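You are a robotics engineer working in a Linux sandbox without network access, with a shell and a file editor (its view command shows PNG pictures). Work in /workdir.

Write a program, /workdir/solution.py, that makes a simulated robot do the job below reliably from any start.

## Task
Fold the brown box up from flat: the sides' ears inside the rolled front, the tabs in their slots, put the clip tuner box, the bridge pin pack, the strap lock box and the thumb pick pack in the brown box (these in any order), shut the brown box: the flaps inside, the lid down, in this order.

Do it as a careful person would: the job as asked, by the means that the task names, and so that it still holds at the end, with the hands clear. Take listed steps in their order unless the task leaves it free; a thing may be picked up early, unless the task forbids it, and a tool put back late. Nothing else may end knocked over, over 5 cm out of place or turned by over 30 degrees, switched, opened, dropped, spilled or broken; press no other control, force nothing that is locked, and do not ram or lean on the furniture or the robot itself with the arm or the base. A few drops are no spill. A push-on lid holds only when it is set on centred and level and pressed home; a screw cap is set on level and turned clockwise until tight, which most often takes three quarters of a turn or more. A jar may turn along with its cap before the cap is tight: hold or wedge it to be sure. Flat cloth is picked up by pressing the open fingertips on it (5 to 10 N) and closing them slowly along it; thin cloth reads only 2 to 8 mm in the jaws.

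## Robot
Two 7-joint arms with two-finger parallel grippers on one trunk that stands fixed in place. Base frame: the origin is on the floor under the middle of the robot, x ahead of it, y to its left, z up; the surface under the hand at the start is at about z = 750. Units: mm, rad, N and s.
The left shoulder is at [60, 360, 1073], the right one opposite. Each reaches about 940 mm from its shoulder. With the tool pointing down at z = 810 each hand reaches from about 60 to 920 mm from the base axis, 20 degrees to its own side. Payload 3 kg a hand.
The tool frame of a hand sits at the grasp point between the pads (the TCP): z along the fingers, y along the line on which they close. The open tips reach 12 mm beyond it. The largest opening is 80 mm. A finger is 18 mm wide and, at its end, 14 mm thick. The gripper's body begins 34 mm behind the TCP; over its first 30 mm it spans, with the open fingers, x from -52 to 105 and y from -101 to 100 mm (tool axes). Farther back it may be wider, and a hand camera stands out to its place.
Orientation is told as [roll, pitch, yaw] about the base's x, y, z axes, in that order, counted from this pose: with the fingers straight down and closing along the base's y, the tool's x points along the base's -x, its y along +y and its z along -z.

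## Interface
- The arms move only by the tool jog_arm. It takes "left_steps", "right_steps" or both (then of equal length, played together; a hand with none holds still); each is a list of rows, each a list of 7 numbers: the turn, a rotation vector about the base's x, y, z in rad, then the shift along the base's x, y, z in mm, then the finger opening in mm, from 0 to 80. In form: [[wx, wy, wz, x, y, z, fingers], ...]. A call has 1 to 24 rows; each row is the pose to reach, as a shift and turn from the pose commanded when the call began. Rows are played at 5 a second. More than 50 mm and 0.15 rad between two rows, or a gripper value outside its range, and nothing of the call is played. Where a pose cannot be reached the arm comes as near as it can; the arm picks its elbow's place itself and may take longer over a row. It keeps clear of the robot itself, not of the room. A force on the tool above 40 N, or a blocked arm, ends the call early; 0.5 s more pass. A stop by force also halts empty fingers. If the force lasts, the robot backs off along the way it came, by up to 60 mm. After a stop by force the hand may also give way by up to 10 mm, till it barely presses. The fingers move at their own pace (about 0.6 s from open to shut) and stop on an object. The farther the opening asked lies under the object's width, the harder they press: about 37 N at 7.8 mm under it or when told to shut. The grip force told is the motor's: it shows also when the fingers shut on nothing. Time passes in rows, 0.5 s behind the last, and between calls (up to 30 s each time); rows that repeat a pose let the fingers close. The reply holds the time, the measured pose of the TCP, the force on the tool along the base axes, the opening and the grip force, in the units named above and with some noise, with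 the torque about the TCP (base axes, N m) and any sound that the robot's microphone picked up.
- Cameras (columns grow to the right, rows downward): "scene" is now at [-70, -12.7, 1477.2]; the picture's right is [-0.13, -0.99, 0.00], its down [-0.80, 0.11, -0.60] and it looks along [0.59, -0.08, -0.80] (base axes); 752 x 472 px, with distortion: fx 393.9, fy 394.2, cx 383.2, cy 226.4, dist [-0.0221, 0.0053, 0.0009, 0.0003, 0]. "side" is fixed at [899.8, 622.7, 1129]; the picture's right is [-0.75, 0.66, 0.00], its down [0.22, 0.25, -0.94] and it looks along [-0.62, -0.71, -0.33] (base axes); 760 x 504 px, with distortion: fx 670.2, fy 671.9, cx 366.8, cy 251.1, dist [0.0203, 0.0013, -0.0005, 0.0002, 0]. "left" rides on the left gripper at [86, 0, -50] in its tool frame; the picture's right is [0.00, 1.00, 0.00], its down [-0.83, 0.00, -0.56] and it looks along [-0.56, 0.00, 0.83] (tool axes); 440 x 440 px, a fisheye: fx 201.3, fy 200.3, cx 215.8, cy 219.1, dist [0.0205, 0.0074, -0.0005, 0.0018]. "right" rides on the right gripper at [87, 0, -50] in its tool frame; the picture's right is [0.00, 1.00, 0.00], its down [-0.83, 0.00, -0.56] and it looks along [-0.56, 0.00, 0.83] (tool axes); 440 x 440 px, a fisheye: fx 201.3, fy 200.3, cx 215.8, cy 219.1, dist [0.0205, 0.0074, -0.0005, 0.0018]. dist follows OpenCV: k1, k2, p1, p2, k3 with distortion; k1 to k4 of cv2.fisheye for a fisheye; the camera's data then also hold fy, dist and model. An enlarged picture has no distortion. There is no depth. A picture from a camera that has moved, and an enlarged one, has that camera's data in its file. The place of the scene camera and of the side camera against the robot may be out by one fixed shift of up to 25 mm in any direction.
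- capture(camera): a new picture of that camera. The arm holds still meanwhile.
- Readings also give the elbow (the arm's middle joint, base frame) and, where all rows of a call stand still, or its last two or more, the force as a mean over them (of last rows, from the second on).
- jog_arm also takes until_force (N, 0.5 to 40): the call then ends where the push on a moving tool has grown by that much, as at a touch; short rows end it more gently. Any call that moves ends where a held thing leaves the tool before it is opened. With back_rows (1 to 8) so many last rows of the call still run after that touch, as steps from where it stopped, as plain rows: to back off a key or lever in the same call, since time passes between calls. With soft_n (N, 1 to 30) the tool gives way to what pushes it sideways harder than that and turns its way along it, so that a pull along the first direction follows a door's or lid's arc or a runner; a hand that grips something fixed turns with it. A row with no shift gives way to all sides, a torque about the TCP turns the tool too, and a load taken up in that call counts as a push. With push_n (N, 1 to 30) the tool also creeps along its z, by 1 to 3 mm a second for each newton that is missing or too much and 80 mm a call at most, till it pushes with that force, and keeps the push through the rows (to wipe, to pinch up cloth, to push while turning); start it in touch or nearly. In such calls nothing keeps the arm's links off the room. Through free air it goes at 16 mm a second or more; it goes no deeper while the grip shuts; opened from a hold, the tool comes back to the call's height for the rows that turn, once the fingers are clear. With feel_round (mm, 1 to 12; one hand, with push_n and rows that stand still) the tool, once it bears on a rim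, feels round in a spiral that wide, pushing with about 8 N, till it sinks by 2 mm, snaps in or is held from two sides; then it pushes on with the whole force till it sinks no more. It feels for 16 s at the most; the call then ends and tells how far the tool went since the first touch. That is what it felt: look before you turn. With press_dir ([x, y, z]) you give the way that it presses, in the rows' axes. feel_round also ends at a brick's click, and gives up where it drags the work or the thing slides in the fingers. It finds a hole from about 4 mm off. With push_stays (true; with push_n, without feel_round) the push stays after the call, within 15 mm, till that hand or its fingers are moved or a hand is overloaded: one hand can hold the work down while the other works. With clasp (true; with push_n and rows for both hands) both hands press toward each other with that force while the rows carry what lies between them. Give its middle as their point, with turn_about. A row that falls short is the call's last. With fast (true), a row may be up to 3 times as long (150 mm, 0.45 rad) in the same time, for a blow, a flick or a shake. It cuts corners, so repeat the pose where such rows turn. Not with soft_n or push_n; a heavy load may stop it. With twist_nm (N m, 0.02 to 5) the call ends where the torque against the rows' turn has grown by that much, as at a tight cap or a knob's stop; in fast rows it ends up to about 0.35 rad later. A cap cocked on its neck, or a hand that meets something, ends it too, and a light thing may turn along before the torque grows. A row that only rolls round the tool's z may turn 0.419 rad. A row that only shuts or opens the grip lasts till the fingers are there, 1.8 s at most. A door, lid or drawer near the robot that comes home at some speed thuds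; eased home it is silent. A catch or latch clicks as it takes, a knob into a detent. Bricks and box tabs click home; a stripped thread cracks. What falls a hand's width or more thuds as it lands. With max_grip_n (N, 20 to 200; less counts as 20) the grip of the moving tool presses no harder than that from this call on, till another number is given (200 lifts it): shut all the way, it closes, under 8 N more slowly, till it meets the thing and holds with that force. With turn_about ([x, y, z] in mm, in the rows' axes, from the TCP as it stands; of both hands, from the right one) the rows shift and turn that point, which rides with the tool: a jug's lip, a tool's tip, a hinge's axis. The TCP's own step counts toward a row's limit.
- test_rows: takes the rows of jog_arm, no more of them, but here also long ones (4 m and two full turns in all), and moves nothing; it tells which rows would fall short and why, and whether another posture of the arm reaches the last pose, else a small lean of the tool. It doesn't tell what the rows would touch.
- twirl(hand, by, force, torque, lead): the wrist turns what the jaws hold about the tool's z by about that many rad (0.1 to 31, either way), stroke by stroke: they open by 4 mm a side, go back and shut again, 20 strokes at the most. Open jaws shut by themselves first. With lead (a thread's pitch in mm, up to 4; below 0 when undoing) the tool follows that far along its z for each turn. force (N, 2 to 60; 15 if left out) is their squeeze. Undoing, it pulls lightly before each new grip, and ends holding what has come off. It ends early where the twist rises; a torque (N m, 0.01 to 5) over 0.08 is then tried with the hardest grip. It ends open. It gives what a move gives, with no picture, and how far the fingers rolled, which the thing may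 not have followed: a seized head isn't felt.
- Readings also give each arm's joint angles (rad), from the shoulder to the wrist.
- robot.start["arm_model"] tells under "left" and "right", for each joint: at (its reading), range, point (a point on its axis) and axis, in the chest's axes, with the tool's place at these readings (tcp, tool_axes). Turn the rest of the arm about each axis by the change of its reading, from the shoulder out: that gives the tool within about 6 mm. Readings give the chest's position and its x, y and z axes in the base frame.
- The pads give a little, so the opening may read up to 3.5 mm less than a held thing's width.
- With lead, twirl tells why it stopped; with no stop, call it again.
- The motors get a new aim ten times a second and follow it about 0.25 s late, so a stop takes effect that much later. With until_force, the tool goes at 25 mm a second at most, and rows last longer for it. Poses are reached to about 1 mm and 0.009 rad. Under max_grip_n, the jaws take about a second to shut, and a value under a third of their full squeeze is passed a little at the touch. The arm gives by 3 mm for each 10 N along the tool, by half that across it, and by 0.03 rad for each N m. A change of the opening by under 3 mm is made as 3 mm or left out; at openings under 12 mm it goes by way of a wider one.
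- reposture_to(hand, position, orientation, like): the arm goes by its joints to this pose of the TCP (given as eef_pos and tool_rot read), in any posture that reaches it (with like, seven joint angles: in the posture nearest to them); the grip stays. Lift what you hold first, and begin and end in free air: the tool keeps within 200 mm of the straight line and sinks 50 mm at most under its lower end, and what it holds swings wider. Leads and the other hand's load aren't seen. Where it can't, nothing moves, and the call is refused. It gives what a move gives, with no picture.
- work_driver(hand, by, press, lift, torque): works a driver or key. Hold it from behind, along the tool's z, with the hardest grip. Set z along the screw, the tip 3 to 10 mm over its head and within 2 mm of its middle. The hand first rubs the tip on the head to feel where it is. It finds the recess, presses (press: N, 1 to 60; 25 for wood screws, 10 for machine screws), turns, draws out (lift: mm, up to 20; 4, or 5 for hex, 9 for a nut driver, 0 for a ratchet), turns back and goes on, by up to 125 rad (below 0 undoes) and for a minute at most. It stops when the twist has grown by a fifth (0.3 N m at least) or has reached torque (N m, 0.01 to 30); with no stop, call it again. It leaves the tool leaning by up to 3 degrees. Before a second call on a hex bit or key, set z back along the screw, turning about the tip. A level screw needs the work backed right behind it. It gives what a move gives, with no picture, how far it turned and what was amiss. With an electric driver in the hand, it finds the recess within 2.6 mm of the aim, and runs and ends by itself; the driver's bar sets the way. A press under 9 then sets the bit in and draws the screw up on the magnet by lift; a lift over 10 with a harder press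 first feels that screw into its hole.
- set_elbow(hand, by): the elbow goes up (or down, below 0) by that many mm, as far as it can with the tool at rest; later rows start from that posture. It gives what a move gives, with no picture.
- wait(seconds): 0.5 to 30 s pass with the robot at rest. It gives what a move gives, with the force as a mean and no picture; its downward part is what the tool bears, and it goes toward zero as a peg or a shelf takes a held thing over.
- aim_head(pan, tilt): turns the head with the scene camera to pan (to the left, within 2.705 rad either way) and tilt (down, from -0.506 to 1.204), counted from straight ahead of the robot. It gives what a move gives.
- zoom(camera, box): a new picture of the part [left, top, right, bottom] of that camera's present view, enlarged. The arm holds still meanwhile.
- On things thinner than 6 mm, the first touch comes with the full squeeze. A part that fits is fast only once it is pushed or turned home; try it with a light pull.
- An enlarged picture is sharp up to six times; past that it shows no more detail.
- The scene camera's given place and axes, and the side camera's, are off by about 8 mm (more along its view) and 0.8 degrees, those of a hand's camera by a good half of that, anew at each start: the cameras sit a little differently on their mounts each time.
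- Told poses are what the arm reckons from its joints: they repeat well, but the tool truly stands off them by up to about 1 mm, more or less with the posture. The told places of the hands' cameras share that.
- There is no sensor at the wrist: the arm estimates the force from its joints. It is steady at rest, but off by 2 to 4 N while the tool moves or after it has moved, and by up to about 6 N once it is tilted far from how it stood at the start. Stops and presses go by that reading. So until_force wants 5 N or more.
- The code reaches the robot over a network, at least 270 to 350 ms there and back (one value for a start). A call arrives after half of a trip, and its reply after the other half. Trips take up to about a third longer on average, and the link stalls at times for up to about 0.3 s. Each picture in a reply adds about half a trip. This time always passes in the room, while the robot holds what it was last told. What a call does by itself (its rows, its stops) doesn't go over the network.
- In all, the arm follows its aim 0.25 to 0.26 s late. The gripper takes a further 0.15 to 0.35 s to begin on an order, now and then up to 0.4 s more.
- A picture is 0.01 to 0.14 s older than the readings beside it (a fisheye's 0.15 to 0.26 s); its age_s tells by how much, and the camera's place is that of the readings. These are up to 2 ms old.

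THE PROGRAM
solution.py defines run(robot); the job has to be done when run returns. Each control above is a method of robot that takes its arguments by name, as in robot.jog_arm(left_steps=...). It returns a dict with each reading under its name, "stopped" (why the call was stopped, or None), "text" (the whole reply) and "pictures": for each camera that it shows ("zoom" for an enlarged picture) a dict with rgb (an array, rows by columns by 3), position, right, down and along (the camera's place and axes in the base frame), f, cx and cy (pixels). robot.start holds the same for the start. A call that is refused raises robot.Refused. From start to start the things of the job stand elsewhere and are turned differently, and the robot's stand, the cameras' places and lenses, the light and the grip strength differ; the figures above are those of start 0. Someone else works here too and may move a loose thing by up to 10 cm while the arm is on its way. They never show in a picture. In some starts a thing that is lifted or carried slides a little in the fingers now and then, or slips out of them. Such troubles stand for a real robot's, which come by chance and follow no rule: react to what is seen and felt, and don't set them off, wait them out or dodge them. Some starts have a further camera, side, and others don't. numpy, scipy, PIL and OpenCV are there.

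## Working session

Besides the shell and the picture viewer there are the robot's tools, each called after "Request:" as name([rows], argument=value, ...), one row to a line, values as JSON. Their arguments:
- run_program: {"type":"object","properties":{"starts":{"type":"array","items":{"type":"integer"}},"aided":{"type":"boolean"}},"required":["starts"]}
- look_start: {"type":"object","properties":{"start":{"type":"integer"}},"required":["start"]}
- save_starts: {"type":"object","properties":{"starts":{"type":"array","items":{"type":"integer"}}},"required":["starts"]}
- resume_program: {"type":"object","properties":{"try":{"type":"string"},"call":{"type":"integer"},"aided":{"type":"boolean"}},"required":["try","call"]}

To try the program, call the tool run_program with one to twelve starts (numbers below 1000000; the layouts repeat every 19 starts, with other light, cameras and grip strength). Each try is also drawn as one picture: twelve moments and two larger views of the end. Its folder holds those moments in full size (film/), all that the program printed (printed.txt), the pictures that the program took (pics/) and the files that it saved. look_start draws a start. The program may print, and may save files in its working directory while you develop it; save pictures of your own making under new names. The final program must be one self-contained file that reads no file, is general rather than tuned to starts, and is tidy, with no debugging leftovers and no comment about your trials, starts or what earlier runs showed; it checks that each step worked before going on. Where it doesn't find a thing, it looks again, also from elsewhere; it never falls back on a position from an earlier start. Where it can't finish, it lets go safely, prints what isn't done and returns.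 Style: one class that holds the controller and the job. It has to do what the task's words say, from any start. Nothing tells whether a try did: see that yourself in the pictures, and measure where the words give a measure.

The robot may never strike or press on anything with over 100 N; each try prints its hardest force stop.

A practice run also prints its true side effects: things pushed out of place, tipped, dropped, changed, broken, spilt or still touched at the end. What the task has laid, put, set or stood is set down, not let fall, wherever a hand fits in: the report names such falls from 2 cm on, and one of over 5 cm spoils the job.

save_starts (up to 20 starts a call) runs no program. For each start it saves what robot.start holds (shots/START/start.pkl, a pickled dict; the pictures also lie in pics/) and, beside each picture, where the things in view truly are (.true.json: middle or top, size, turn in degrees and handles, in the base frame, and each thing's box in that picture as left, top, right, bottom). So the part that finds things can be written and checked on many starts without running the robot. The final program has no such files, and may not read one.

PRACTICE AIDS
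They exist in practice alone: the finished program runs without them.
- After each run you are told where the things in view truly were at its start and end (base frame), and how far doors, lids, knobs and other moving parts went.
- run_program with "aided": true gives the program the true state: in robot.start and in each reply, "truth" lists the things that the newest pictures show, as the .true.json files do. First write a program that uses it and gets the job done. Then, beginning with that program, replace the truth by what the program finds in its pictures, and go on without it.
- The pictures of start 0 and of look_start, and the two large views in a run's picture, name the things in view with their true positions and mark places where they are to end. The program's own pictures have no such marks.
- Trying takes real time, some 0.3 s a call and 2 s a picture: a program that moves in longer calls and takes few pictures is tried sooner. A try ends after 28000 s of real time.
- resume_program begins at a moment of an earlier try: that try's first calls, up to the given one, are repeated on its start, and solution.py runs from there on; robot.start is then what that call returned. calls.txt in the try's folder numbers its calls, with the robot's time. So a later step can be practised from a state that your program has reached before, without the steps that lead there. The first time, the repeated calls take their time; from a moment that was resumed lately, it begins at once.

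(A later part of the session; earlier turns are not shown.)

Request:
run_program(starts=[66,67,69,78,81,84,86,88,89,91,92,93], aided=true)

```text
start 66: the program ran to its end; ended at 668 s after 308 calls; force stops 0; side effects: none; picture: runs/099_start66/film.png
truly, at the start (base frame, mm): brown box middle [602.0, -53.0, 751.0], turned -11.0 degrees; clip tuner box middle [561.0, -379.0, 759.0], turned -51.0 degrees; brown box inside top [602.0, -51.0, 753.0], turned -11.0 degrees; bridge pin pack middle [575.0, 362.0, 758.0], turned -77.0 degrees; strap lock box middle [705.0, -387.0, 759.0], turned 65.0 degrees; thumb pick pack middle [694.0, 354.0, 758.0], turned -164.0 degrees; brown box left lid wing middle [562.0, 190.0, 751.0], turned to 0.0 degrees (shut 90.0, open 0.0); brown box lid middle [644.0, 171.0, 751.0], turned to 0.0 degrees (shut 90.0, open 0.0); brown box lid flap middle [664.0, 276.0, 751.0], turned to 0.0 degrees (shut 90.0, open 0.0); brown box left back ear middle [531.0, 79.0, 751.0], turned to 0.0 degrees (shut 90.0, open 0.0); brown box back wall middle [624.0, 62.0, 751.0], turned to -0.0 degrees (shut 90.0, open 0.0); brown box right lid wing middle [728.0, 159.0, 751.0], turned to 0.0 degrees (shut 90.0, open 0.0); brown box inner wall middle [570.0, -223.0, 751.0], turned to 0.0 degrees (shut 90.0, open 0.0); brown box wall top middle [575.0, -196.0, 751.0], turned to -0.0 degrees (shut 90.0, open 0.0); brown box right back ear middle [716.0, 44.0, 751.0], turned to 0.0 degrees (shut 90.0, open 0.0); brown box front wall middle [580.0, -168.0, 751.0], turned to -0.0 degrees (shut 90.0, open 0.0)
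truly, at the end (base frame, mm): brown box middle [566.0, -61.0, 751.0], turned 0.0 degrees; clip tuner box middle [545.0, -94.0, 762.0], turned 180.0 degrees; brown box inside top [566.0, -59.0, 753.0], turned 0.0 degrees; bridge pin pack middle [602.0, -88.0, 761.0], turned -90.0 degrees; strap lock box middle [593.0, -20.0, 762.0], turned 0.0 degrees; thumb pick pack middle [535.0, -23.0, 761.0], turned -89.0 degrees; brown box wall top middle [566.0, -150.0, 802.0], turned to 85.7 degrees (shut 90.0, open 0.0); brown box right front ear middle [606.0, -150.0, 777.0], turned to 89.6 degrees (shut 90.0, open 0.0); brown box front wall middle [566.0, -153.0, 777.0], turned to 89.4 degrees (shut 90.0, open 0.0); brown box inner wall middle [566.0, -146.0, 777.0], turned to 93.5 degrees (shut 90.0, open 0.0); brown box lid flap middle [566.0, -141.0, 775.0], turned to 85.4 degrees (shut 90.0, open 0.0); brown box left front ear middle [526.0, -149.0, 777.0], turned to 89.6 degrees (shut 90.0, open 0.0); brown box lid middle [566.0, -54.0, 798.0], turned to 94.4 degrees (shut 90.0, open 0.0); brown box right side middle [635.0, -61.0, 777.0], turned to 89.6 degrees (shut 90.0, open 0.0); brown box right lid wing middle [631.0, -57.0, 779.0], turned to 90.3 degrees (shut 90.0, open 0.0); brown box left side middle [497.0, -61.0, 777.0], turned to 89.6 degrees (shut 90.0, open 0.0)
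truly, parts that move: brown box left lid wing turns from 90 (shut) to 0 (open) degrees: 0 at the start, -0.2 to 161.8 on the way, 88.1 at the end; brown box lid turns from 90 (shut) to 0 (open) degrees: 0 at the start, -1.8 to 94.4 on the way, 94.4 at the end; brown box lid flap turns from 90 (shut) to 0 (open) degrees: 0 at the start, 0 to 113.6 on the way, 85.4 at the end; brown box left back ear turns from 90 (shut) to 0 (open) degrees: 0 at the start, -55.3 to 172 on the way, 90.2 at the end; brown box back wall turns from 90 (shut) to 0 (open) degrees: -0 at the start, -0 to 90.5 on the way, 87.7 at the end; brown box right lid wing turns from 90 (shut) to 0 (open) degrees: 0 at the start, -0.1 to 167.8 on the way, 90.3 at the end; brown box inner wall turns from 90 (shut) to 0 (open) degrees: 0 at the start, 0 to 109.4 on the way, 93.5 at the end; brown box wall top turns from 90 (shut) to 0 (open) degrees: -0 at the start, -0 to 96.7 on the way, 85.7 at the end

start 67: the program ran to its end; ended at 238 s after 102 calls; force stops 2, the hardest at 40 N; side effects: none; picture: runs/099_start67/film.png
truly, at the start (base frame, mm): brown box middle [371.0, -71.0, 751.0], turned 18.0 degrees; clip tuner box middle [270.0, -312.0, 759.0], turned -87.0 degrees; brown box inside top [370.0, -70.0, 753.0], turned 18.0 degrees; bridge pin pack middle [370.0, 397.0, 758.0], turned -150.0 degrees; strap lock box middle [412.0, -322.0, 759.0], turned -11.0 degrees; thumb pick pack middle [420.0, 295.0, 758.0], turned -64.0 degrees; brown box right front ear middle [497.0, -154.0, 751.0], turned to -0.0 degrees (shut 90.0, open 0.0); brown box inner wall middle [424.0, -236.0, 751.0], turned to 0.0 degrees (shut 90.0, open 0.0); brown box wall top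 middle [416.0, -209.0, 751.0], turned to -0.0 degrees (shut 90.0, open 0.0); microfibre cloth middle [637.0, -252.0, 753.0], its own corners [[502.0, -140.0, 753.0], [523.0, -378.0, 754.0], [764.0, -359.0, 753.0], [743.0, -121.0, 753.0]], 100% lying open; brown box front wall middle [407.0, -182.0, 751.0], turned to -0.0 degrees (shut 90.0, open 0.0); brown box right side middle [461.0, -42.0, 751.0], turned to -0.0 degrees (shut 90.0, open 0.0); marker pen middle [535.0, -10.0, 759.0], turned -99.0 degrees; cross screwdriver middle [545.0, 270.0, 765.0], turned -97.0 degrees; felt polishing block middle [630.0, 120.0, 763.0], turned -18.0 degrees; largest hex key middle [627.0, 280.0, 765.0], turned to -0.0 degrees (shut 0.0, open 180.0)
truly, at the end (base frame, mm): brown box middle [306.0, -39.0, 752.0], turned 3.0 degrees; clip tuner box middle [270.0, -312.0, 759.0], turned -87.0 degrees; brown box inside top [306.0, -37.0, 753.0], turned 3.0 degrees; bridge pin pack middle [370.0, 397.0, 758.0], turned -150.0 degrees; strap lock box middle [413.0, -340.0, 759.0], turned 0.0 degrees; thumb pick pack middle [435.0, 370.0, 758.0], turned -89.0 degrees; brown box inner wall middle [314.0, -212.0, 752.0], turned to 0.1 degrees (shut 90.0, open 0.0); brown box wall top middle [312.0, -184.0, 752.0], turned to -0.0 degrees (shut 90.0, open 0.0); brown box right front ear middle [405.0, -152.0, 752.0], turned to 0.0 degrees (shut 90.0, open 0.0); brown box front wall middle [311.0, -156.0, 752.0], turned to -0.0 degrees (shut 90.0, open 0.0); brown box lid flap middle [290.0, 296.0, 752.0], turned to 0.0 degrees (shut 90.0, open 0.0); cross screwdriver middle [545.0, 270.0, 765.0], turned -97.0 degrees; brown box right lid wing middle [379.0, 196.0, 752.0], turned to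 0.0 degrees (shut 90.0, open 0.0); brown box left front ear middle [217.0, -161.0, 752.0], turned to 0.0 degrees (shut 90.0, open 0.0); brown box lid middle [295.0, 189.0, 751.0], turned to 0.0 degrees (shut 90.0, open 0.0); brown box right side middle [400.0, -34.0, 752.0], turned to 0.0 degrees (shut 90.0, open 0.0)
truly, parts that move: brown box right front ear turns from 90 (shut) to 0 (open) degrees: -0 at the start, -0 to -0 on the way, 0 at the end; brown box inner wall turns from 90 (shut) to 0 (open) degrees: 0 at the start, 0 to 0.1 on the way, 0.1 at the end; brown box wall top turns from 90 (shut) to 0 (open) degrees: -0 at the start, -0 to -0 on the way, -0 at the end; brown box front wall turns from 90 (shut) to 0 (open) degrees: -0 at the start, -0 to -0 on the way, -0 at the end; brown box right side turns from 90 (shut) to 0 (open) degrees: -0 at the start, -0 to -0 on the way, 0 at the end; largest hex key turns from 0 (shut) to 180 (open) degrees: -0 at the start, -0 to -0 on the way, -0 at the end; brown box right lid wing turns from 90 (shut) to 0 (open) degrees: 0 at the start, 0 to 0 on the way, 0 at the end; brown box left front ear turns from 90 (shut) to 0 (open) degrees: -0 at the start, -0 to -0 on the way, 0 at the end
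Trouble while trying to bring the blank to the bench's edge: out of reach of the left hand
Trouble while trying to bring the blank to the bench's edge: stopped in row 4 (right hand): the force on the tool passed its limit at 40 N (the readings are from after the stop); the commanded pose is now the measured one
Trouble while trying to bring the blank to the bench's edge: stopped in row 4 (left hand): the force on the tool passed its limit at 40 N (the readings are from after the stop); the commanded pose is now the measured one
Not done: folding the box up, packing the goods, shutting the box (could not bring the blank to the bench's edge).

start 69: the program ran to its end; ended at 811 s after 385 calls; force stops 0; side effects: none; picture: runs/099_start69/film.png
truly, at the start (base frame, mm): brown box middle [420.0, -62.0, 751.0], turned 22.0 degrees; clip tuner box middle [366.0, -329.0, 759.0], turned -98.0 degrees; brown box inside top [419.0, -61.0, 753.0], turned 22.0 degrees; bridge pin pack middle [402.0, 389.0, 758.0], turned -78.0 degrees; strap lock box middle [443.0, -328.0, 759.0], turned -145.0 degrees; thumb pick pack middle [488.0, 381.0, 758.0], turned 160.0 degrees; microfibre cloth middle [687.0, -252.0, 753.0], its own corners [[552.0, -140.0, 753.0], [573.0, -378.0, 754.0], [814.0, -359.0, 753.0], [793.0, -121.0, 753.0]], 100% lying open; brown box inner wall middle [485.0, -223.0, 751.0], turned to 0.0 degrees (shut 90.0, open 0.0); largest hex key middle [677.0, 280.0, 765.0], turned to -0.0 degrees (shut 0.0, open 180.0); second hex key middle [683.0, 286.0, 765.0], turned to -0.0 degrees (shut 0.0, open 180.0); third hex key middle [687.0, 291.0, 765.0], turned to -0.0 degrees (shut 0.0, open 180.0); smallest hex key middle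 [691.0, 297.0, 765.0], turned to -0.0 degrees (shut 0.0, open 180.0); brown box right front ear middle [551.0, -136.0, 751.0], turned to -0.0 degrees (shut 90.0, open 0.0); brown box wall top middle [474.0, -197.0, 751.0], turned to -0.0 degrees (shut 90.0, open 0.0); folding hex key set middle [685.0, 280.0, 761.0], turned -78.0 degrees; cross screwdriver middle [595.0, 270.0, 765.0], turned -97.0 degrees
truly, at the end (base frame, mm): brown box middle [435.0, -87.0, 751.0], turned 0.0 degrees; clip tuner box middle [416.0, -120.0, 762.0], turned -180.0 degrees; brown box inside top [435.0, -86.0, 753.0], turned 0.0 degrees; bridge pin pack middle [470.0, -115.0, 761.0], turned -90.0 degrees; strap lock box middle [462.0, -45.0, 762.0], turned -180.0 degrees; thumb pick pack middle [403.0, -51.0, 761.0], turned -90.0 degrees; brown box wall top middle [434.0, -176.0, 802.0], turned to 87.5 degrees (shut 90.0, open 0.0); brown box right front ear middle [474.0, -176.0, 777.0], turned to 89.6 degrees (shut 90.0, open 0.0); brown box front wall middle [434.0, -179.0, 777.0], turned to 89.4 degrees (shut 90.0, open 0.0); brown box inner wall middle [434.0, -172.0, 777.0], turned to 91.7 degrees (shut 90.0, open 0.0); brown box lid flap middle [434.0, -168.0, 776.0], turned to 86.8 degrees (shut 90.0, open 0.0); brown box left front ear middle [394.0, -176.0, 777.0], turned to 89.6 degrees (shut 90.0, open 0.0); cross screwdriver middle [595.0, 270.0, 765.0], turned -97.0 degrees; brown box lid middle [435.0, -81.0, 799.0], turned to 93.2 degrees (shut 90.0, open 0.0); brown box right side middle [504.0, -88.0, 777.0], turned to 89.6 degrees (shut 90.0, open 0.0); brown box right lid wing middle [499.0, -84.0, 779.0], turned to 89.9 degrees (shut 90.0, open 0.0)
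truly, parts that move: brown box inner wall turns from 90 (shut) to 0 (open) degrees: 0 at the start, 0 to 104.5 on the way, 91.7 at the end; largest hex key turns from 0 (shut) to 180 (open) degrees: -0 at the start, -0 to -0 on the way, -0 at the end; second hex key turns from 0 (shut) to 180 (open) degrees: -0 at the start, -0 to -0 on the way, -0 at the end; third hex key turns from 0 (shut) to 180 (open) degrees: -0 at the start, -0 to -0 on the way, -0 at the end; smallest hex key turns from 0 (shut) to 180 (open) degrees: -0 at the start, -0 to -0 on the way, -0 at the end; brown box right front ear turns from 90 (shut) to 0 (open) degrees: -0 at the start, -56.1 to 90.1 on the way, 89.6 at the end; brown box wall top turns from 90 (shut) to 0 (open) degrees: -0 at the start, -0 to 97.6 on the way, 87.5 at the end; brown box right lid wing turns from 90 (shut) to 0 (open) degrees: 0 at the start, -0.1 to 169.8 on the way, 89.9 at the end
Trouble while trying to bring the blank to the bench's edge: out of reach of the left hand
Trouble while trying to bring the blank to the bench's edge: out of reach of the left hand
Trouble while trying to bring the blank to the bench's edge: out of reach of the left hand

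start 78: the program ran to its end; ended at 259 s after 133 calls; force stops 0; side effects: none; picture: runs/099_start78/film.png
truly, at the start (base frame, mm): brown box middle [486.0, -74.0, 751.0], turned -16.0 degrees; clip tuner box middle [390.0, -339.0, 759.0], turned -106.0 degrees; brown box inside top [486.0, -72.0, 753.0], turned -16.0 degrees; bridge pin pack middle [518.0, 342.0, 758.0], turned -59.0 degrees; strap lock box middle [580.0, -267.0, 759.0], turned -88.0 degrees; thumb pick pack middle [374.0, 268.0, 758.0], turned -127.0 degrees; brown box left lid wing middle [470.0, 172.0, 751.0], turned to 0.0 degrees (shut 90.0, open 0.0); brown box lid middle [550.0, 146.0, 751.0], turned to -0.0 degrees (shut 90.0, open 0.0); brown box lid flap middle [580.0, 248.0, 751.0], turned to 0.0 degrees (shut 90.0, open 0.0); brown box left back ear middle [428.0, 64.0, 751.0], turned to 0.0 degrees (shut 90.0, open 0.0); brown box back wall middle [519.0, 39.0, 751.0], turned to -0.0 degrees (shut 90.0, open 0.0); brown box right lid wing middle [632.0, 125.0, 751.0], turned to 0.0 degrees (shut 90.0, open 0.0); cross screwdriver middle [645.0, 270.0, 765.0], turned -97.0 degrees; brown box right front ear middle [543.0, -213.0, 751.0], turned to -0.0 degrees (shut 90.0, open 0.0); brown box right back ear middle [609.0, 12.0, 751.0], turned to 0.0 degrees (shut 90.0, open 0.0); microfibre cloth middle [737.0, -252.0, 753.0], its own corners [[602.0, -140.0, 753.0], [623.0, -378.0, 754.0], [864.0, -359.0, 753.0], [843.0, -121.0, 753.0]], 100% lying open
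truly, at the end (base frame, mm): brown box middle [486.0, -74.0, 752.0], turned -16.0 degrees; clip tuner box middle [394.0, -360.0, 759.0], turned 180.0 degrees; brown box inside top [486.0, -72.0, 753.0], turned -16.0 degrees; bridge pin pack middle [518.0, 342.0, 758.0], turned -59.0 degrees; strap lock box middle [587.0, -311.0, 759.0], turned -90.0 degrees; thumb pick pack middle [389.0, 300.0, 758.0], turned 179.0 degrees; brown box right front ear middle [543.0, -213.0, 752.0], turned to 0.0 degrees (shut 90.0, open 0.0); brown box lid flap middle [580.0, 248.0, 752.0], turned to 0.0 degrees (shut 90.0, open 0.0); brown box inner wall middle [437.0, -240.0, 752.0], turned to -0.0 degrees (shut 90.0, open 0.0); brown box wall top middle [445.0, -213.0, 752.0], turned to -0.0 degrees (shut 90.0, open 0.0); brown box front wall middle [453.0, -186.0, 752.0], turned to 0.0 degrees (shut 90.0, open 0.0); cross screwdriver middle [646.0, 269.0, 765.0], turned -96.0 degrees; brown box left lid wing middle [470.0, 172.0, 751.0], turned to 0.0 degrees (shut 90.0, open 0.0); brown box right side middle [576.0, -100.0, 752.0], turned to 0.0 degrees (shut 90.0, open 0.0); brown box lid middle [550.0, 146.0, 751.0], turned to 0.0 degrees (shut 90.0, open 0.0); largest hex key middle [726.0, 281.0, 765.0], turned to -0.0 degrees (shut 0.0, open 180.0)
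truly, parts that move: brown box left lid wing turns from 90 (shut) to 0 (open) degrees: 0 at the start, 0 to 0 on the way, 0 at the end; brown box lid turns from 90 (shut) to 0 (open) degrees: -0 at the start, -0 to -0 on the way, 0 at the end; brown box lid flap turns from 90 (shut) to 0 (open) degrees: 0 at the start, 0 to 0 on the way, 0 at the end; brown box left back ear turns from 90 (shut) to 0 (open) degrees: 0 at the start, 0 to 0 on the way, 0 at the end; brown box back wall turns from 90 (shut) to 0 (open) degrees: -0 at the start, -0 to -0 on the way, -0 at the end; brown box right lid wing turns from 90 (shut) to 0 (open) degrees: 0 at the start, 0 to 0 on the way, 0 at the end; brown box right front ear turns from 90 (shut) to 0 (open) degrees: -0 at the start, -0 to -0 on the way, 0 at the end; brown box right back ear turns from 90 (shut) to 0 (open) degrees: 0 at the start, 0 to 0 on the way, 0 at the end
Trouble while trying to bring the blank to the bench's edge: stopped in row 2 (left hand): the force on the tool changed by as much as was asked; the commanded pose now lies on the row's line, as far along as the tool got
Trouble while trying to bring the blank to the bench's edge: stopped in row 2 (left hand): the force on the tool changed by as much as was asked; the commanded pose now lies on the row's line, as far along as the tool got
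Trouble while trying to bring the blank to the bench's edge: stopped in row 3 (left hand): the force on the tool changed by as much as was asked; the commanded pose now lies on the row's line, as far along as the tool got
Trouble while trying to bring the blank to the bench's edge: stopped in row 2 (left hand): the force on the tool changed by as much as was asked; the commanded pose now lies on the row's line, as far along as the tool got
Trouble while trying to bring the blank to the bench's edge: stopped in row 3 (left hand): the force on the tool changed by as much as was asked; the commanded pose now lies on the row's line, as far along as the tool got
Trouble while trying to bring the blank to the bench's edge: stopped in row 3 (left hand): the force on the tool changed by as much as was asked; the commanded pose now lies on the row's line, as far along as the tool got
Not done: folding the box up, packing the goods, shutting the box (could not bring the blank to the bench's edge).

start 81: the program ran to its end; ended at 800 s after 389 calls; force stops 1, the hardest at 40 N; side effects: none; picture: runs/099_start81/film.png
truly, at the start (base frame, mm): brown box middle [330.0, 4.0, 751.0], turned -17.0 degrees; clip tuner box middle [317.0, -297.0, 759.0], turned -78.0 degrees; brown box inside top [330.0, 6.0, 753.0], turned -17.0 degrees; bridge pin pack middle [290.0, 462.0, 758.0], turned -162.0 degrees; strap lock box middle [409.0, -273.0, 759.0], turned -159.0 degrees; thumb pick pack middle [458.0, 434.0, 758.0], turned -90.0 degrees; cross screwdriver middle [545.0, 320.0, 765.0], turned -97.0 degrees; largest hex key middle [627.0, 330.0, 765.0], turned to -0.0 degrees (shut 0.0, open 180.0); second hex key middle [633.0, 336.0,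 765.0], turned to -0.0 degrees (shut 0.0, open 180.0); third hex key middle [638.0, 342.0, 765.0], turned to -0.0 degrees (shut 0.0, open 180.0); smallest hex key middle [641.0, 347.0, 765.0], turned to -0.0 degrees (shut 0.0, open 180.0); folding hex key set middle [635.0, 330.0, 761.0], turned -78.0 degrees; rusty stripped screw middle [598.0, 452.0, 753.0], turned -49.0 degrees; rusty stripped screw middle [559.0, 469.0, 753.0], turned 39.0 degrees; brown box lid flap middle [425.0, 325.0, 751.0], turned to 0.0 degrees (shut 90.0, open 0.0); brown box right lid wing middle [476.0, 202.0, 751.0], turned to 0.0 degrees (shut 90.0, open 0.0)
truly, at the end (base frame, mm): brown box middle [409.0, -43.0, 751.0], turned 0.0 degrees; clip tuner box middle [385.0, -76.0, 762.0], turned 179.0 degrees; brown box inside top [409.0, -41.0, 753.0], turned 0.0 degrees; bridge pin pack middle [372.0, 471.0, 758.0], turned -155.0 degrees; strap lock box middle [432.0, -3.0, 762.0], turned 178.0 degrees; thumb pick pack middle [374.0, -8.0, 761.0], turned -94.0 degrees; brown box wall top middle [408.0, -131.0, 802.0], turned to 88.2 degrees (shut 90.0, open 0.0); brown box lid flap middle [411.0, 281.0, 774.0], turned to 61.7 degrees (shut 90.0, open 0.0); brown box right front ear middle [448.0, -131.0, 777.0], turned to 89.6 degrees (shut 90.0, open 0.0); brown box front wall middle [408.0, -134.0, 777.0], turned to 89.4 degrees (shut 90.0, open 0.0); brown box inner wall middle [408.0, -127.0, 777.0], turned to 91.0 degrees (shut 90.0, open 0.0); cross screwdriver middle [545.0, 320.0, 765.0], turned -97.0 degrees; brown box left front ear middle [368.0, -131.0, 777.0], turned to 89.6 degrees (shut 90.0, open 0.0); brown box right lid wing middle [475.0, 188.0, 774.0], turned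 to 89.9 degrees (shut 90.0, open 0.0); largest hex key middle [627.0, 330.0, 765.0], turned to -0.0 degrees (shut 0.0, open 180.0); brown box lid middle [410.0, 186.0, 755.0], turned to -1.6 degrees (shut 90.0, open 0.0)
truly, parts that move: largest hex key turns from 0 (shut) to 180 (open) degrees: -0 at the start, -0 to -0 on the way, -0 at the end; second hex key turns from 0 (shut) to 180 (open) degrees: -0 at the start, -0 to -0 on the way, -0 at the end; third hex key turns from 0 (shut) to 180 (open) degrees: -0 at the start, -0 to -0 on the way, -0 at the end; smallest hex key turns from 0 (shut) to 180 (open) degrees: -0 at the start, -0 to -0 on the way, -0 at the end; brown box lid flap turns from 90 (shut) to 0 (open) degrees: 0 at the start, -0.1 to 93.5 on the way, 61.7 at the end; brown box right lid wing turns from 90 (shut) to 0 (open) degrees: 0 at the start, -0.1 to 167.1 on the way, 89.9 at the end; brown box right front ear turns from 90 (shut) to 0 (open) degrees: -0 at the start, -57 to 92.7 on the way, 89.6 at the end; brown box front wall turns from 90 (shut) to 0 (open) degrees: -0 at the start, -0.1 to 90.6 on the way, 89.4 at the end
Trouble while trying to bring the blank to the bench's edge: stopped in row 4 (left hand): the force on the tool passed its limit at 40 N (the readings are from after the stop); the commanded pose is now the measured one
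Trouble while trying to pack the bridge pin pack: out of reach of the left hand
Trouble while trying to pack the bridge pin pack: out of reach of the left hand
Trouble while trying to pack the bridge pin pack: out of reach of the left hand
Trouble while trying to pack the bridge pin pack: out of reach of the left hand
Not done: packing the goods, shutting the box (could not pack the bridge pin pack).

start 84: the program ran to its end; ended at 724 s after 343 calls; force stops 0; side effects: none; picture: runs/099_start84/film.png
truly, at the start (base frame, mm): brown box middle [485.0, -165.0, 751.0], turned 6.0 degrees; clip tuner box middle [469.0, -442.0, 759.0], turned -82.0 degrees; brown box inside top [485.0, -163.0, 753.0], turned 6.0 degrees; bridge pin pack middle [438.0, 317.0, 758.0], turned 7.0 degrees; strap lock box middle [546.0, -430.0, 759.0], turned -75.0 degrees; thumb pick pack middle [619.0, 248.0, 758.0], turned -78.0 degrees; brown box right lid wing middle [543.0, 74.0, 751.0], turned to 0.0 degrees (shut 90.0, open 0.0); brown box lid flap middle [448.0, 168.0, 751.0], turned to 0.0 degrees (shut 90.0, open 0.0); brown box lid middle [460.0, 62.0, 751.0], turned to 0.0 degrees (shut 90.0, open 0.0); cross screwdriver middle [695.0, 170.0, 765.0], turned -97.0 degrees; brown box right back ear middle [566.0, -39.0, 751.0], turned to 0.0 degrees (shut 90.0, open 0.0); brown box inner wall middle [504.0, -337.0, 751.0], turned to 0.0 degrees (shut 90.0, open 0.0); brown box left front ear middle [405.0, -292.0, 751.0], turned to -0.0 degrees (shut 90.0, open 0.0); brown box wall top middle [501.0, -309.0, 751.0], turned to -0.0 degrees (shut 90.0, open 0.0); brown box left lid wing middle [376.0, 56.0, 751.0], turned to 0.0 degrees (shut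 90.0, open 0.0); brown box back wall middle [472.0, -49.0, 751.0], turned to -0.0 degrees (shut 90.0, open 0.0)
truly, at the end (base frame, mm): brown box middle [458.0, -114.0, 751.0], turned 0.0 degrees; clip tuner box middle [437.0, -145.0, 762.0], turned 180.0 degrees; brown box inside top [458.0, -112.0, 753.0], turned 0.0 degrees; bridge pin pack middle [494.0, -140.0, 761.0], turned 90.0 degrees; strap lock box middle [484.0, -71.0, 762.0], turned -180.0 degrees; thumb pick pack middle [425.0, -76.0, 761.0], turned -90.0 degrees; brown box wall top middle [458.0, -203.0, 802.0], turned to 87.2 degrees (shut 90.0, open 0.0); brown box right front ear middle [498.0, -203.0, 777.0], turned to 89.6 degrees (shut 90.0, open 0.0); brown box front wall middle [458.0, -206.0, 777.0], turned to 89.4 degrees (shut 90.0, open 0.0); brown box inner wall middle [458.0, -199.0, 777.0], turned to 91.9 degrees (shut 90.0, open 0.0); brown box lid flap middle [458.0, -194.0, 775.0], turned to 85.8 degrees (shut 90.0, open 0.0); brown box left front ear middle [418.0, -202.0, 777.0], turned to 89.6 degrees (shut 90.0, open 0.0); brown box lid middle [458.0, -107.0, 799.0], turned to 94.0 degrees (shut 90.0, open 0.0); brown box right side middle [527.0, -114.0, 777.0], turned to 89.8 degrees (shut 90.0, open 0.0); brown box right lid wing middle [523.0, -110.0, 779.0], turned to 90.1 degrees (shut 90.0, open 0.0); brown box left lid wing middle [393.0, -110.0, 779.0], turned to 88.3 degrees (shut 90.0, open 0.0)
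truly, parts that move: brown box right lid wing turns from 90 (shut) to 0 (open) degrees: 0 at the start, 0 to 172 on the way, 90.1 at the end; brown box lid flap turns from 90 (shut) to 0 (open) degrees: 0 at the start, 0 to 118 on the way, 85.8 at the end; brown box lid turns from 90 (shut) to 0 (open) degrees: 0 at the start, -2.6 to 94 on the way, 94 at the end; brown box right back ear turns from 90 (shut) to 0 (open) degrees: 0 at the start, -56.1 to 92.9 on the way, 89.7 at the end; brown box inner wall turns from 90 (shut) to 0 (open) degrees: 0 at the start, 0 to 106.2 on the way, 91.9 at the end; brown box left front ear turns from 90 (shut) to 0 (open) degrees: -0 at the start, -60 to 154.7 on the way, 89.6 at the end; brown box wall top turns from 90 (shut) to 0 (open) degrees: -0 at the start, -0 to 97.2 on the way, 87.2 at the end; brown box left lid wing turns from 90 (shut) to 0 (open) degrees: 0 at the start, -0.2 to 162.2 on the way, 88.3 at the end

start 86: the program ran to its end; ended at 873 s after 403 calls; force stops 0; side effects: none; picture: runs/099_start86/film.png
truly, at the start (base frame, mm): brown box middle [371.0, -71.0, 751.0], turned 18.0 degrees; clip tuner box middle [270.0, -312.0, 759.0], turned -87.0 degrees; brown box inside top [370.0, -70.0, 753.0], turned 18.0 degrees; bridge pin pack middle [370.0, 397.0, 758.0], turned -150.0 degrees; strap lock box middle [412.0, -321.0, 759.0], turned -11.0 degrees; thumb pick pack middle [420.0, 296.0, 758.0], turned -64.0 degrees; largest hex key middle [626.0, 281.0, 765.0], turned to -0.0 degrees (shut 0.0, open 180.0); second hex key middle [632.0, 286.0, 765.0], turned to -0.0 degrees (shut 0.0, open 180.0); felt polishing block middle [630.0, 120.0, 763.0], turned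 -18.0 degrees; third hex key middle [637.0, 292.0, 765.0], turned to -0.0 degrees (shut 0.0, open 180.0); smallest hex key middle [641.0, 298.0, 765.0], turned to -0.0 degrees (shut 0.0, open 180.0); folding hex key set middle [635.0, 280.0, 761.0], turned -78.0 degrees; cross screwdriver middle [545.0, 270.0, 765.0], turned -97.0 degrees; microfibre cloth middle [637.0, -252.0, 753.0], its own corners [[502.0, -140.0, 753.0], [523.0, -378.0, 754.0], [764.0, -359.0, 753.0], [743.0, -121.0, 753.0]], 100% lying open; brown box inner wall middle [424.0, -236.0, 751.0], turned to 0.0 degrees (shut 90.0, open 0.0); felt oiling block middle [612.0, 30.0, 763.0], turned 18.0 degrees
truly, at the end (base frame, mm): brown box middle [401.0, -125.0, 751.0], turned 5.0 degrees; clip tuner box middle [377.0, -156.0, 762.0], turned -174.0 degrees; brown box inside top [400.0, -123.0, 753.0], turned 5.0 degrees; bridge pin pack middle [438.0, -147.0, 761.0], turned -85.0 degrees; strap lock box middle [422.0, -78.0, 762.0], turned 5.0 degrees; thumb pick pack middle [366.0, -90.0, 761.0], turned -82.0 degrees; brown box wall top middle [408.0, -213.0, 802.0], turned to 87.6 degrees (shut 90.0, open 0.0); brown box front wall middle [409.0, -216.0, 777.0], turned to 89.4 degrees (shut 90.0, open 0.0); brown box right front ear middle [448.0, -210.0, 777.0], turned to 89.6 degrees (shut 90.0, open 0.0); brown box inner wall middle [408.0, -209.0, 777.0], turned to 91.5 degrees (shut 90.0, open 0.0); brown box lid flap middle [408.0, -205.0, 776.0], turned to 85.9 degrees (shut 90.0, open 0.0); brown box left front ear middle [369.0, -216.0, 777.0], turned to 89.6 degrees (shut 90.0, open 0.0); cross screwdriver middle [545.0, 270.0, 765.0], turned -97.0 degrees; brown box lid middle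 [400.0, -118.0, 799.0], turned to 93.9 degrees (shut 90.0, open 0.0); brown box right side middle [470.0, -119.0, 777.0], turned to 89.6 degrees (shut 90.0, open 0.0); brown box right lid wing middle [465.0, -115.0, 779.0], turned to 89.7 degrees (shut 90.0, open 0.0)
truly, parts that move: largest hex key turns from 0 (shut) to 180 (open) degrees: -0 at the start, -0 to -0 on the way, -0 at the end; second hex key turns from 0 (shut) to 180 (open) degrees: -0 at the start, -0 to -0 on the way, -0 at the end; third hex key turns from 0 (shut) to 180 (open) degrees: -0 at the start, -0 to -0 on the way, -0 at the end; smallest hex key turns from 0 (shut) to 180 (open) degrees: -0 at the start, -0 to -0 on the way, -0 at the end; brown box inner wall turns from 90 (shut) to 0 (open) degrees: 0 at the start, 0 to 109.1 on the way, 91.5 at the end; brown box front wall turns from 90 (shut) to 0 (open) degrees: -0 at the start, -0.1 to 90.6 on the way, 89.4 at the end; brown box wall top turns from 90 (shut) to 0 (open) degrees: -0 at the start, -0 to 97.4 on the way, 87.6 at the end; brown box right lid wing turns from 90 (shut) to 0 (open) degrees: 0 at the start, -0.1 to 172 on the way, 89.7 at the end
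Trouble while trying to clear the way: the strap lock box slipped out

start 88: the program ran to its end; ended at 1010 s after 463 calls; force stops 2, the hardest at 43 N; side effects: cloth was pushed out of place; picture: runs/099_start88/film.png
truly, at the start (base frame, mm): brown box middle [420.0, -62.0, 751.0], turned 22.0 degrees; clip tuner box middle [366.0, -329.0, 759.0], turned -98.0 degrees; brown box inside top [419.0, -61.0, 753.0], turned 22.0 degrees; bridge pin pack middle [402.0, 389.0, 758.0], turned -78.0 degrees; strap lock box middle [443.0, -328.0, 759.0], turned -145.0 degrees; thumb pick pack middle [488.0, 382.0, 758.0], turned 160.0 degrees; microfibre cloth middle [687.0, -252.0, 753.0], its own corners [[552.0, -140.0, 753.0], [573.0, -378.0, 754.0], [814.0, -359.0, 753.0], [793.0, -121.0, 753.0]], 100% lying open; brown box inner wall middle [485.0, -223.0, 751.0], turned to 0.0 degrees (shut 90.0, open 0.0); brown box wall top middle [474.0, -197.0, 751.0], turned to -0.0 degrees (shut 90.0, open 0.0); cross screwdriver middle [595.0, 270.0, 765.0], turned -97.0 degrees; brown box right front ear middle [551.0, -136.0, 751.0], turned to -0.0 degrees (shut 90.0, open 0.0); brown box front wall middle [464.0, -170.0, 751.0], turned to -0.0 degrees (shut 90.0, open 0.0); brown box right lid wing middle [411.0, 184.0, 751.0], turned to 0.0 degrees (shut 90.0, open 0.0); largest hex key middle [676.0, 281.0, 765.0], turned to -0.0 degrees (shut 0.0, open 180.0); second hex key middle [682.0, 286.0, 765.0], turned to -0.0 degrees (shut 0.0, open 180.0); third hex key middle [687.0, 292.0, 765.0], turned to -0.0 degrees (shut 0.0, open 180.0)
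truly, at the end (base frame, mm): brown box middle [443.0, -71.0, 753.0], turned -2.0 degrees; clip tuner box middle [420.0, -102.0, 764.0], turned 179.0 degrees; brown box inside top [443.0, -69.0, 755.0], turned -2.0 degrees; bridge pin pack middle [477.0, -100.0, 763.0], turned -91.0 degrees; strap lock box middle [473.0, -30.0, 763.0], turned 177.0 degrees; thumb pick pack middle [410.0, -33.0, 762.0], turned -91.0 degrees; brown box wall top middle [441.0, -158.0, 805.0], turned to 87.6 degrees (shut 90.0, open 0.0); brown box right front ear middle [480.0, -160.0, 780.0], turned to 89.6 degrees (shut 90.0, open 0.0); brown box front wall middle [440.0, -162.0, 780.0], turned to 89.4 degrees (shut 90.0, open 0.0); brown box inner wall middle [441.0, -155.0, 780.0], turned to 91.6 degrees (shut 90.0, open 0.0); brown box lid flap middle [441.0, -150.0, 777.0], turned to 85.2 degrees (shut 90.0, open 0.0); brown box left front ear middle [401.0, -157.0, 780.0], turned to 89.6 degrees (shut 90.0, open 0.0); microfibre cloth middle [580.0, -252.0, 754.0], its own corners [[526.0, -193.0, 758.0], [525.0, -410.0, 754.0], [737.0, -296.0, 753.0], [615.0, -91.0, 753.0]], 93% lying open; cross screwdriver middle [595.0, 270.0, 765.0], turned -97.0 degrees; brown box lid middle [443.0, -63.0, 800.0], turned to 94.6 degrees (shut 90.0, open 0.0); brown box right side middle [512.0, -72.0, 778.0], turned to 89.9 degrees (shut 90.0, open 0.0)
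truly, parts that move: brown box inner wall turns from 90 (shut) to 0 (open) degrees: 0 at the start, 0 to 104.9 on the way, 91.6 at the end; brown box wall top turns from 90 (shut) to 0 (open) degrees: -0 at the start, -0.1 to 97.5 on the way, 87.6 at the end; brown box right front ear turns from 90 (shut) to 0 (open) degrees: -0 at the start, -57.3 to 90 on the way, 89.6 at the end; brown box front wall turns from 90 (shut) to 0 (open) degrees: -0 at the start, -1.6 to 90.5 on the way, 89.4 at the end; brown box right lid wing turns from 90 (shut) to 0 (open) degrees: 0 at the start, -0.1 to 169.6 on the way, 89.7 at the end; largest hex key turns from 0 (shut) to 180 (open) degrees: -0 at the start, -0 to -0 on the way, -0 at the end; second hex key turns from 0 (shut) to 180 (open) degrees: -0 at the start, -0 to -0 on the way, -0 at the end; third hex key turns from 0 (shut) to 180 (open) degrees: -0 at the start, -0 to -0 on the way, -0 at the end
Trouble while trying to bring the blank to the bench's edge: out of reach of the left hand
Trouble while trying to bring the blank to the bench's edge: out of reach of the left hand
Trouble while trying to bring the blank to the bench's edge: out of reach of the left hand
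Trouble while trying to fold the front: stopped in row 7 (right hand): the force on the tool passed its limit at 41 N (the readings are from after the stop); the commanded pose is now the measured one
Trouble while trying to fold the front: stopped in row 2 (right hand): the force on the tool passed its limit at 43 N (the readings are from after the stop); the commanded pose is now the measured one
Not done: shutting the box (could not press the lid down).

start 89: the program ran to its end; ended at 851 s after 409 calls; force stops 2, the hardest at 40 N; side effects: none; picture: runs/099_start89/film.png
truly, at the start (base frame, mm): brown box middle [484.0, -3.0, 751.0], turned -16.0 degrees; clip tuner box middle [422.0, -278.0, 759.0], turned -117.0 degrees; brown box inside top [484.0, -1.0, 753.0], turned -16.0 degrees; bridge pin pack middle [376.0, 395.0, 758.0], turned -102.0 degrees; strap lock box middle [545.0, -337.0, 759.0], turned -34.0 degrees; thumb pick pack middle [379.0, 244.0, 758.0], turned -132.0 degrees; cross screwdriver middle [645.0, 270.0, 765.0], turned -97.0 degrees; brown box lid flap middle [577.0, 319.0, 751.0], turned to 0.0 degrees (shut 90.0, open 0.0); brown box lid middle [547.0, 216.0, 751.0], turned to 0.0 degrees (shut 90.0, open 0.0); brown box right lid wing middle [629.0, 196.0, 751.0], turned to -0.0 degrees (shut 90.0, open 0.0); largest hex key middle [726.0, 281.0, 765.0], turned to -0.0 degrees (shut 0.0, open 180.0); second hex key middle [732.0, 286.0, 765.0], turned to -0.0 degrees (shut 0.0, open 180.0); third hex key middle [737.0, 292.0, 765.0], turned to -0.0 degrees (shut 0.0, open 180.0); smallest hex key middle [741.0, 298.0, 765.0], turned to -0.0 degrees (shut 0.0, open 180.0); folding hex key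 set middle [735.0, 280.0, 761.0], turned -78.0 degrees; brown box left lid wing middle [467.0, 243.0, 751.0], turned to 0.0 degrees (shut 90.0, open 0.0)
truly, at the end (base frame, mm): brown box middle [461.0, -104.0, 751.0], turned 0.0 degrees; clip tuner box middle [439.0, -136.0, 762.0], turned 180.0 degrees; brown box inside top [461.0, -103.0, 753.0], turned 0.0 degrees; bridge pin pack middle [497.0, -131.0, 761.0], turned -89.0 degrees; strap lock box middle [485.0, -63.0, 762.0], turned -1.0 degrees; thumb pick pack middle [432.0, -68.0, 761.0], turned -88.0 degrees; brown box wall top middle [461.0, -193.0, 802.0], turned to 87.8 degrees (shut 90.0, open 0.0); brown box right front ear middle [501.0, -192.0, 777.0], turned to 89.6 degrees (shut 90.0, open 0.0); brown box front wall middle [461.0, -196.0, 777.0], turned to 89.4 degrees (shut 90.0, open 0.0); brown box inner wall middle [461.0, -189.0, 777.0], turned to 91.4 degrees (shut 90.0, open 0.0); brown box lid flap middle [461.0, -185.0, 775.0], turned to 86.0 degrees (shut 90.0, open 0.0); brown box left front ear middle [421.0, -193.0, 777.0], turned to 89.6 degrees (shut 90.0, open 0.0); cross screwdriver middle [645.0, 270.0, 765.0], turned -97.0 degrees; brown box lid middle [461.0, -98.0, 799.0], turned to 93.9 degrees (shut 90.0, open 0.0); brown box right side middle [530.0, -104.0, 777.0], turned to 89.5 degrees (shut 90.0, open 0.0); brown box right lid wing middle [525.0, -100.0, 779.0], turned to 89.9 degrees (shut 90.0, open 0.0)
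truly, parts that move: brown box lid flap turns from 90 (shut) to 0 (open) degrees: 0 at the start, -0.1 to 112.8 on the way, 86 at the end; brown box lid turns from 90 (shut) to 0 (open) degrees: 0 at the start, -1.9 to 93.9 on the way, 93.9 at the end; brown box right lid wing turns from 90 (shut) to 0 (open) degrees: -0 at the start, -0.1 to 166.7 on the way, 89.9 at the end; largest hex key turns from 0 (shut) to 180 (open) degrees: -0 at the start, -0 to -0 on the way, -0 at the end; second hex key turns from 0 (shut) to 180 (open) degrees: -0 at the start, -0 to -0 on the way, -0 at the end; third hex key turns from 0 (shut) to 180 (open) degrees: -0 at the start, -0 to -0 on the way, -0 at the end; smallest hex key turns from 0 (shut) to 180 (open) degrees: -0 at the start, -0 to -0 on the way, -0 at the end; brown box left lid wing turns from 90 (shut) to 0 (open) degrees: 0 at the start, -0.1 to 167.3 on the way, 89.6 at the end
Trouble while trying to bring the blank to the bench's edge: stopped in row 4 (right hand): the force on the tool passed its limit at 40 N (the readings are from after the stop); the commanded pose is now the measured one
Trouble while trying to bring the blank to the bench's edge: stopped in row 4 (right hand): the force on the tool passed its limit at 40 N (the readings are from after the stop); the commanded pose is now the measured one

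start 91: the program ran to its end; ended at 784 s after 362 calls; force stops 1, the hardest at 40 N; side effects: none; picture: runs/099_start91/film.png
truly, at the start (base frame, mm): brown box middle [527.0, -47.0, 751.0], turned 13.0 degrees; clip tuner box middle [432.0, -263.0, 759.0], turned -83.0 degrees; brown box inside top [527.0, -46.0, 753.0], turned 13.0 degrees; bridge pin pack middle [434.0, 388.0, 758.0], turned 17.0 degrees; strap lock box middle [591.0, -343.0, 759.0], turned -127.0 degrees; thumb pick pack middle [574.0, 342.0, 758.0], turned -75.0 degrees; brown box inner wall middle [566.0, -216.0, 751.0], turned to 0.0 degrees (shut 90.0, open 0.0); brown box wall top middle [560.0, -189.0, 751.0], turned to -0.0 degrees (shut 90.0, open 0.0); brown box lid flap middle [453.0, 279.0, 751.0], turned to 0.0 degrees (shut 90.0, open 0.0); brown box front wall middle [554.0, -161.0, 751.0], turned to -0.0 degrees (shut 90.0, open 0.0); brown box lid middle [477.0, 175.0, 751.0], turned to 0.0 degrees (shut 90.0, open 0.0); brown box right lid wing middle [558.0, 197.0, 751.0], turned to 0.0 degrees (shut 90.0, open 0.0); brown box right front ear middle [645.0, -141.0, 751.0], turned to -0.0 degrees (shut 90.0, open 0.0); microfibre cloth middle [787.0, -252.0, 753.0], its own corners [[652.0, -140.0, 753.0], [673.0, -378.0, 754.0], [914.0, -359.0, 753.0], [893.0, -121.0, 753.0]], 100% lying open; brown box left front ear middle [462.0, -183.0, 751.0], turned to -0.0 degrees (shut 90.0, open 0.0); brown box left lid wing middle [394.0, 160.0, 751.0], turned to 0.0 degrees (shut 90.0, open 0.0)
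truly, at the end (base frame, mm): brown box middle [466.0, -66.0, 751.0], turned 0.0 degrees; clip tuner box middle [445.0, -100.0, 762.0], turned 180.0 degrees; brown box inside top [466.0, -64.0, 753.0], turned 0.0 degrees; bridge pin pack middle [502.0, -94.0, 761.0], turned 91.0 degrees; strap lock box middle [491.0, -26.0, 762.0], turned 180.0 degrees; thumb pick pack middle [435.0, -30.0, 761.0], turned -90.0 degrees; brown box wall top middle [466.0, -154.0, 802.0], turned to 87.1 degrees (shut 90.0, open 0.0); brown box right front ear middle [506.0, -154.0, 777.0], turned to 89.6 degrees (shut 90.0, open 0.0); brown box front wall middle [466.0, -158.0, 777.0], turned to 89.4 degrees (shut 90.0, open 0.0); brown box inner wall middle [466.0, -151.0, 777.0], turned to 92.0 degrees (shut 90.0, open 0.0); brown box lid flap middle [466.0, -146.0, 775.0], turned to 85.7 degrees (shut 90.0, open 0.0); brown box left front ear middle [426.0, -154.0, 777.0], turned to 89.6 degrees (shut 90.0, open 0.0); brown box lid middle [466.0, -59.0, 799.0], turned to 94.1 degrees (shut 90.0, open 0.0); brown box right side middle [535.0, -66.0, 777.0], turned to 89.6 degrees (shut 90.0, open 0.0); brown box right lid wing middle [531.0, -62.0, 779.0], turned to 89.8 degrees (shut 90.0, open 0.0); cross screwdriver middle [695.0, 270.0, 765.0], turned -97.0 degrees
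truly, parts that move: brown box inner wall turns from 90 (shut) to 0 (open) degrees: 0 at the start, 0 to 109.7 on the way, 92 at the end; brown box wall top turns from 90 (shut) to 0 (open) degrees: -0 at the start, -0 to 97.9 on the way, 87.1 at the end; brown box lid flap turns from 90 (shut) to 0 (open) degrees: 0 at the start, 0 to 115 on the way, 85.7 at the end; brown box front wall turns from 90 (shut) to 0 (open) degrees: -0 at the start, -0.1 to 90.5 on the way, 89.4 at the end; brown box lid turns from 90 (shut) to 0 (open) degrees: 0 at the start, -2.1 to 94.1 on the way, 94.1 at the end; brown box right lid wing turns from 90 (shut) to 0 (open) degrees: 0 at the start, -0.1 to 169.4 on the way, 89.8 at the end; brown box right front ear turns from 90 (shut) to 0 (open) degrees: -0 at the start, -57.4 to 90.1 on the way, 89.6 at the end; brown box left front ear turns from 90 (shut) to 0 (open) degrees: -0 at the start, -59.7 to 152.6 on the way, 89.6 at the end
Trouble while trying to bring the blank to the bench's edge: stopped in row 4 (left hand): the force on the tool passed its limit at 40 N (the readings are from after the stop); the commanded pose is now the measured one
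Trouble while trying to bring the blank to the bench's edge: out of reach of the left hand
Trouble while trying to bring the blank to the bench's edge: out of reach of the left hand

start 92: the program ran to its end; ended at 801 s after 371 calls; force stops 0; side effects: none; picture: runs/099_start92/film.png
truly, at the start (base frame, mm): brown box middle [571.0, -3.0, 751.0], turned -35.0 degrees; clip tuner box middle [318.0, -154.0, 759.0], turned -103.0 degrees; brown box inside top [572.0, -2.0, 753.0], turned -35.0 degrees; bridge pin pack middle [843.0, 287.0, 758.0], turned 110.0 degrees; strap lock box middle [451.0, -298.0, 759.0], turned -110.0 degrees; thumb pick pack middle [867.0, 168.0, 758.0], turned -116.0 degrees; brown box right front ear middle [580.0, -153.0, 751.0], turned to -0.0 degrees (shut 90.0, open 0.0); brown box inner wall middle [471.0, -145.0, 751.0], turned to 0.0 degrees (shut 90.0, open 0.0); brown box wall top middle [487.0, -122.0, 751.0], turned to -0.0 degrees (shut 90.0, open 0.0); brown box front wall middle [504.0, -99.0, 751.0], turned to -0.0 degrees (shut 90.0, open 0.0); microfibre cloth middle [626.0, -345.0, 753.0], its own corners [[610.0, -171.0, 753.0], [456.0, -354.0, 754.0], [640.0, -511.0, 753.0], [793.0, -328.0, 753.0]], 100% lying open; brown box left lid wing middle [636.0, 234.0, 751.0], turned to 0.0 degrees (shut 90.0, open 0.0); brown box right side middle [648.0, -58.0, 751.0], turned to -0.0 degrees (shut 90.0, open 0.0); brown box left front ear middle [426.0, -45.0, 751.0], turned to -0.0 degrees (shut 90.0, open 0.0); brown box lid middle [703.0, 183.0, 751.0], turned to 0.0 degrees (shut 90.0, open 0.0); marker pen middle [725.0, -102.0, 759.0], turned -144.0 degrees
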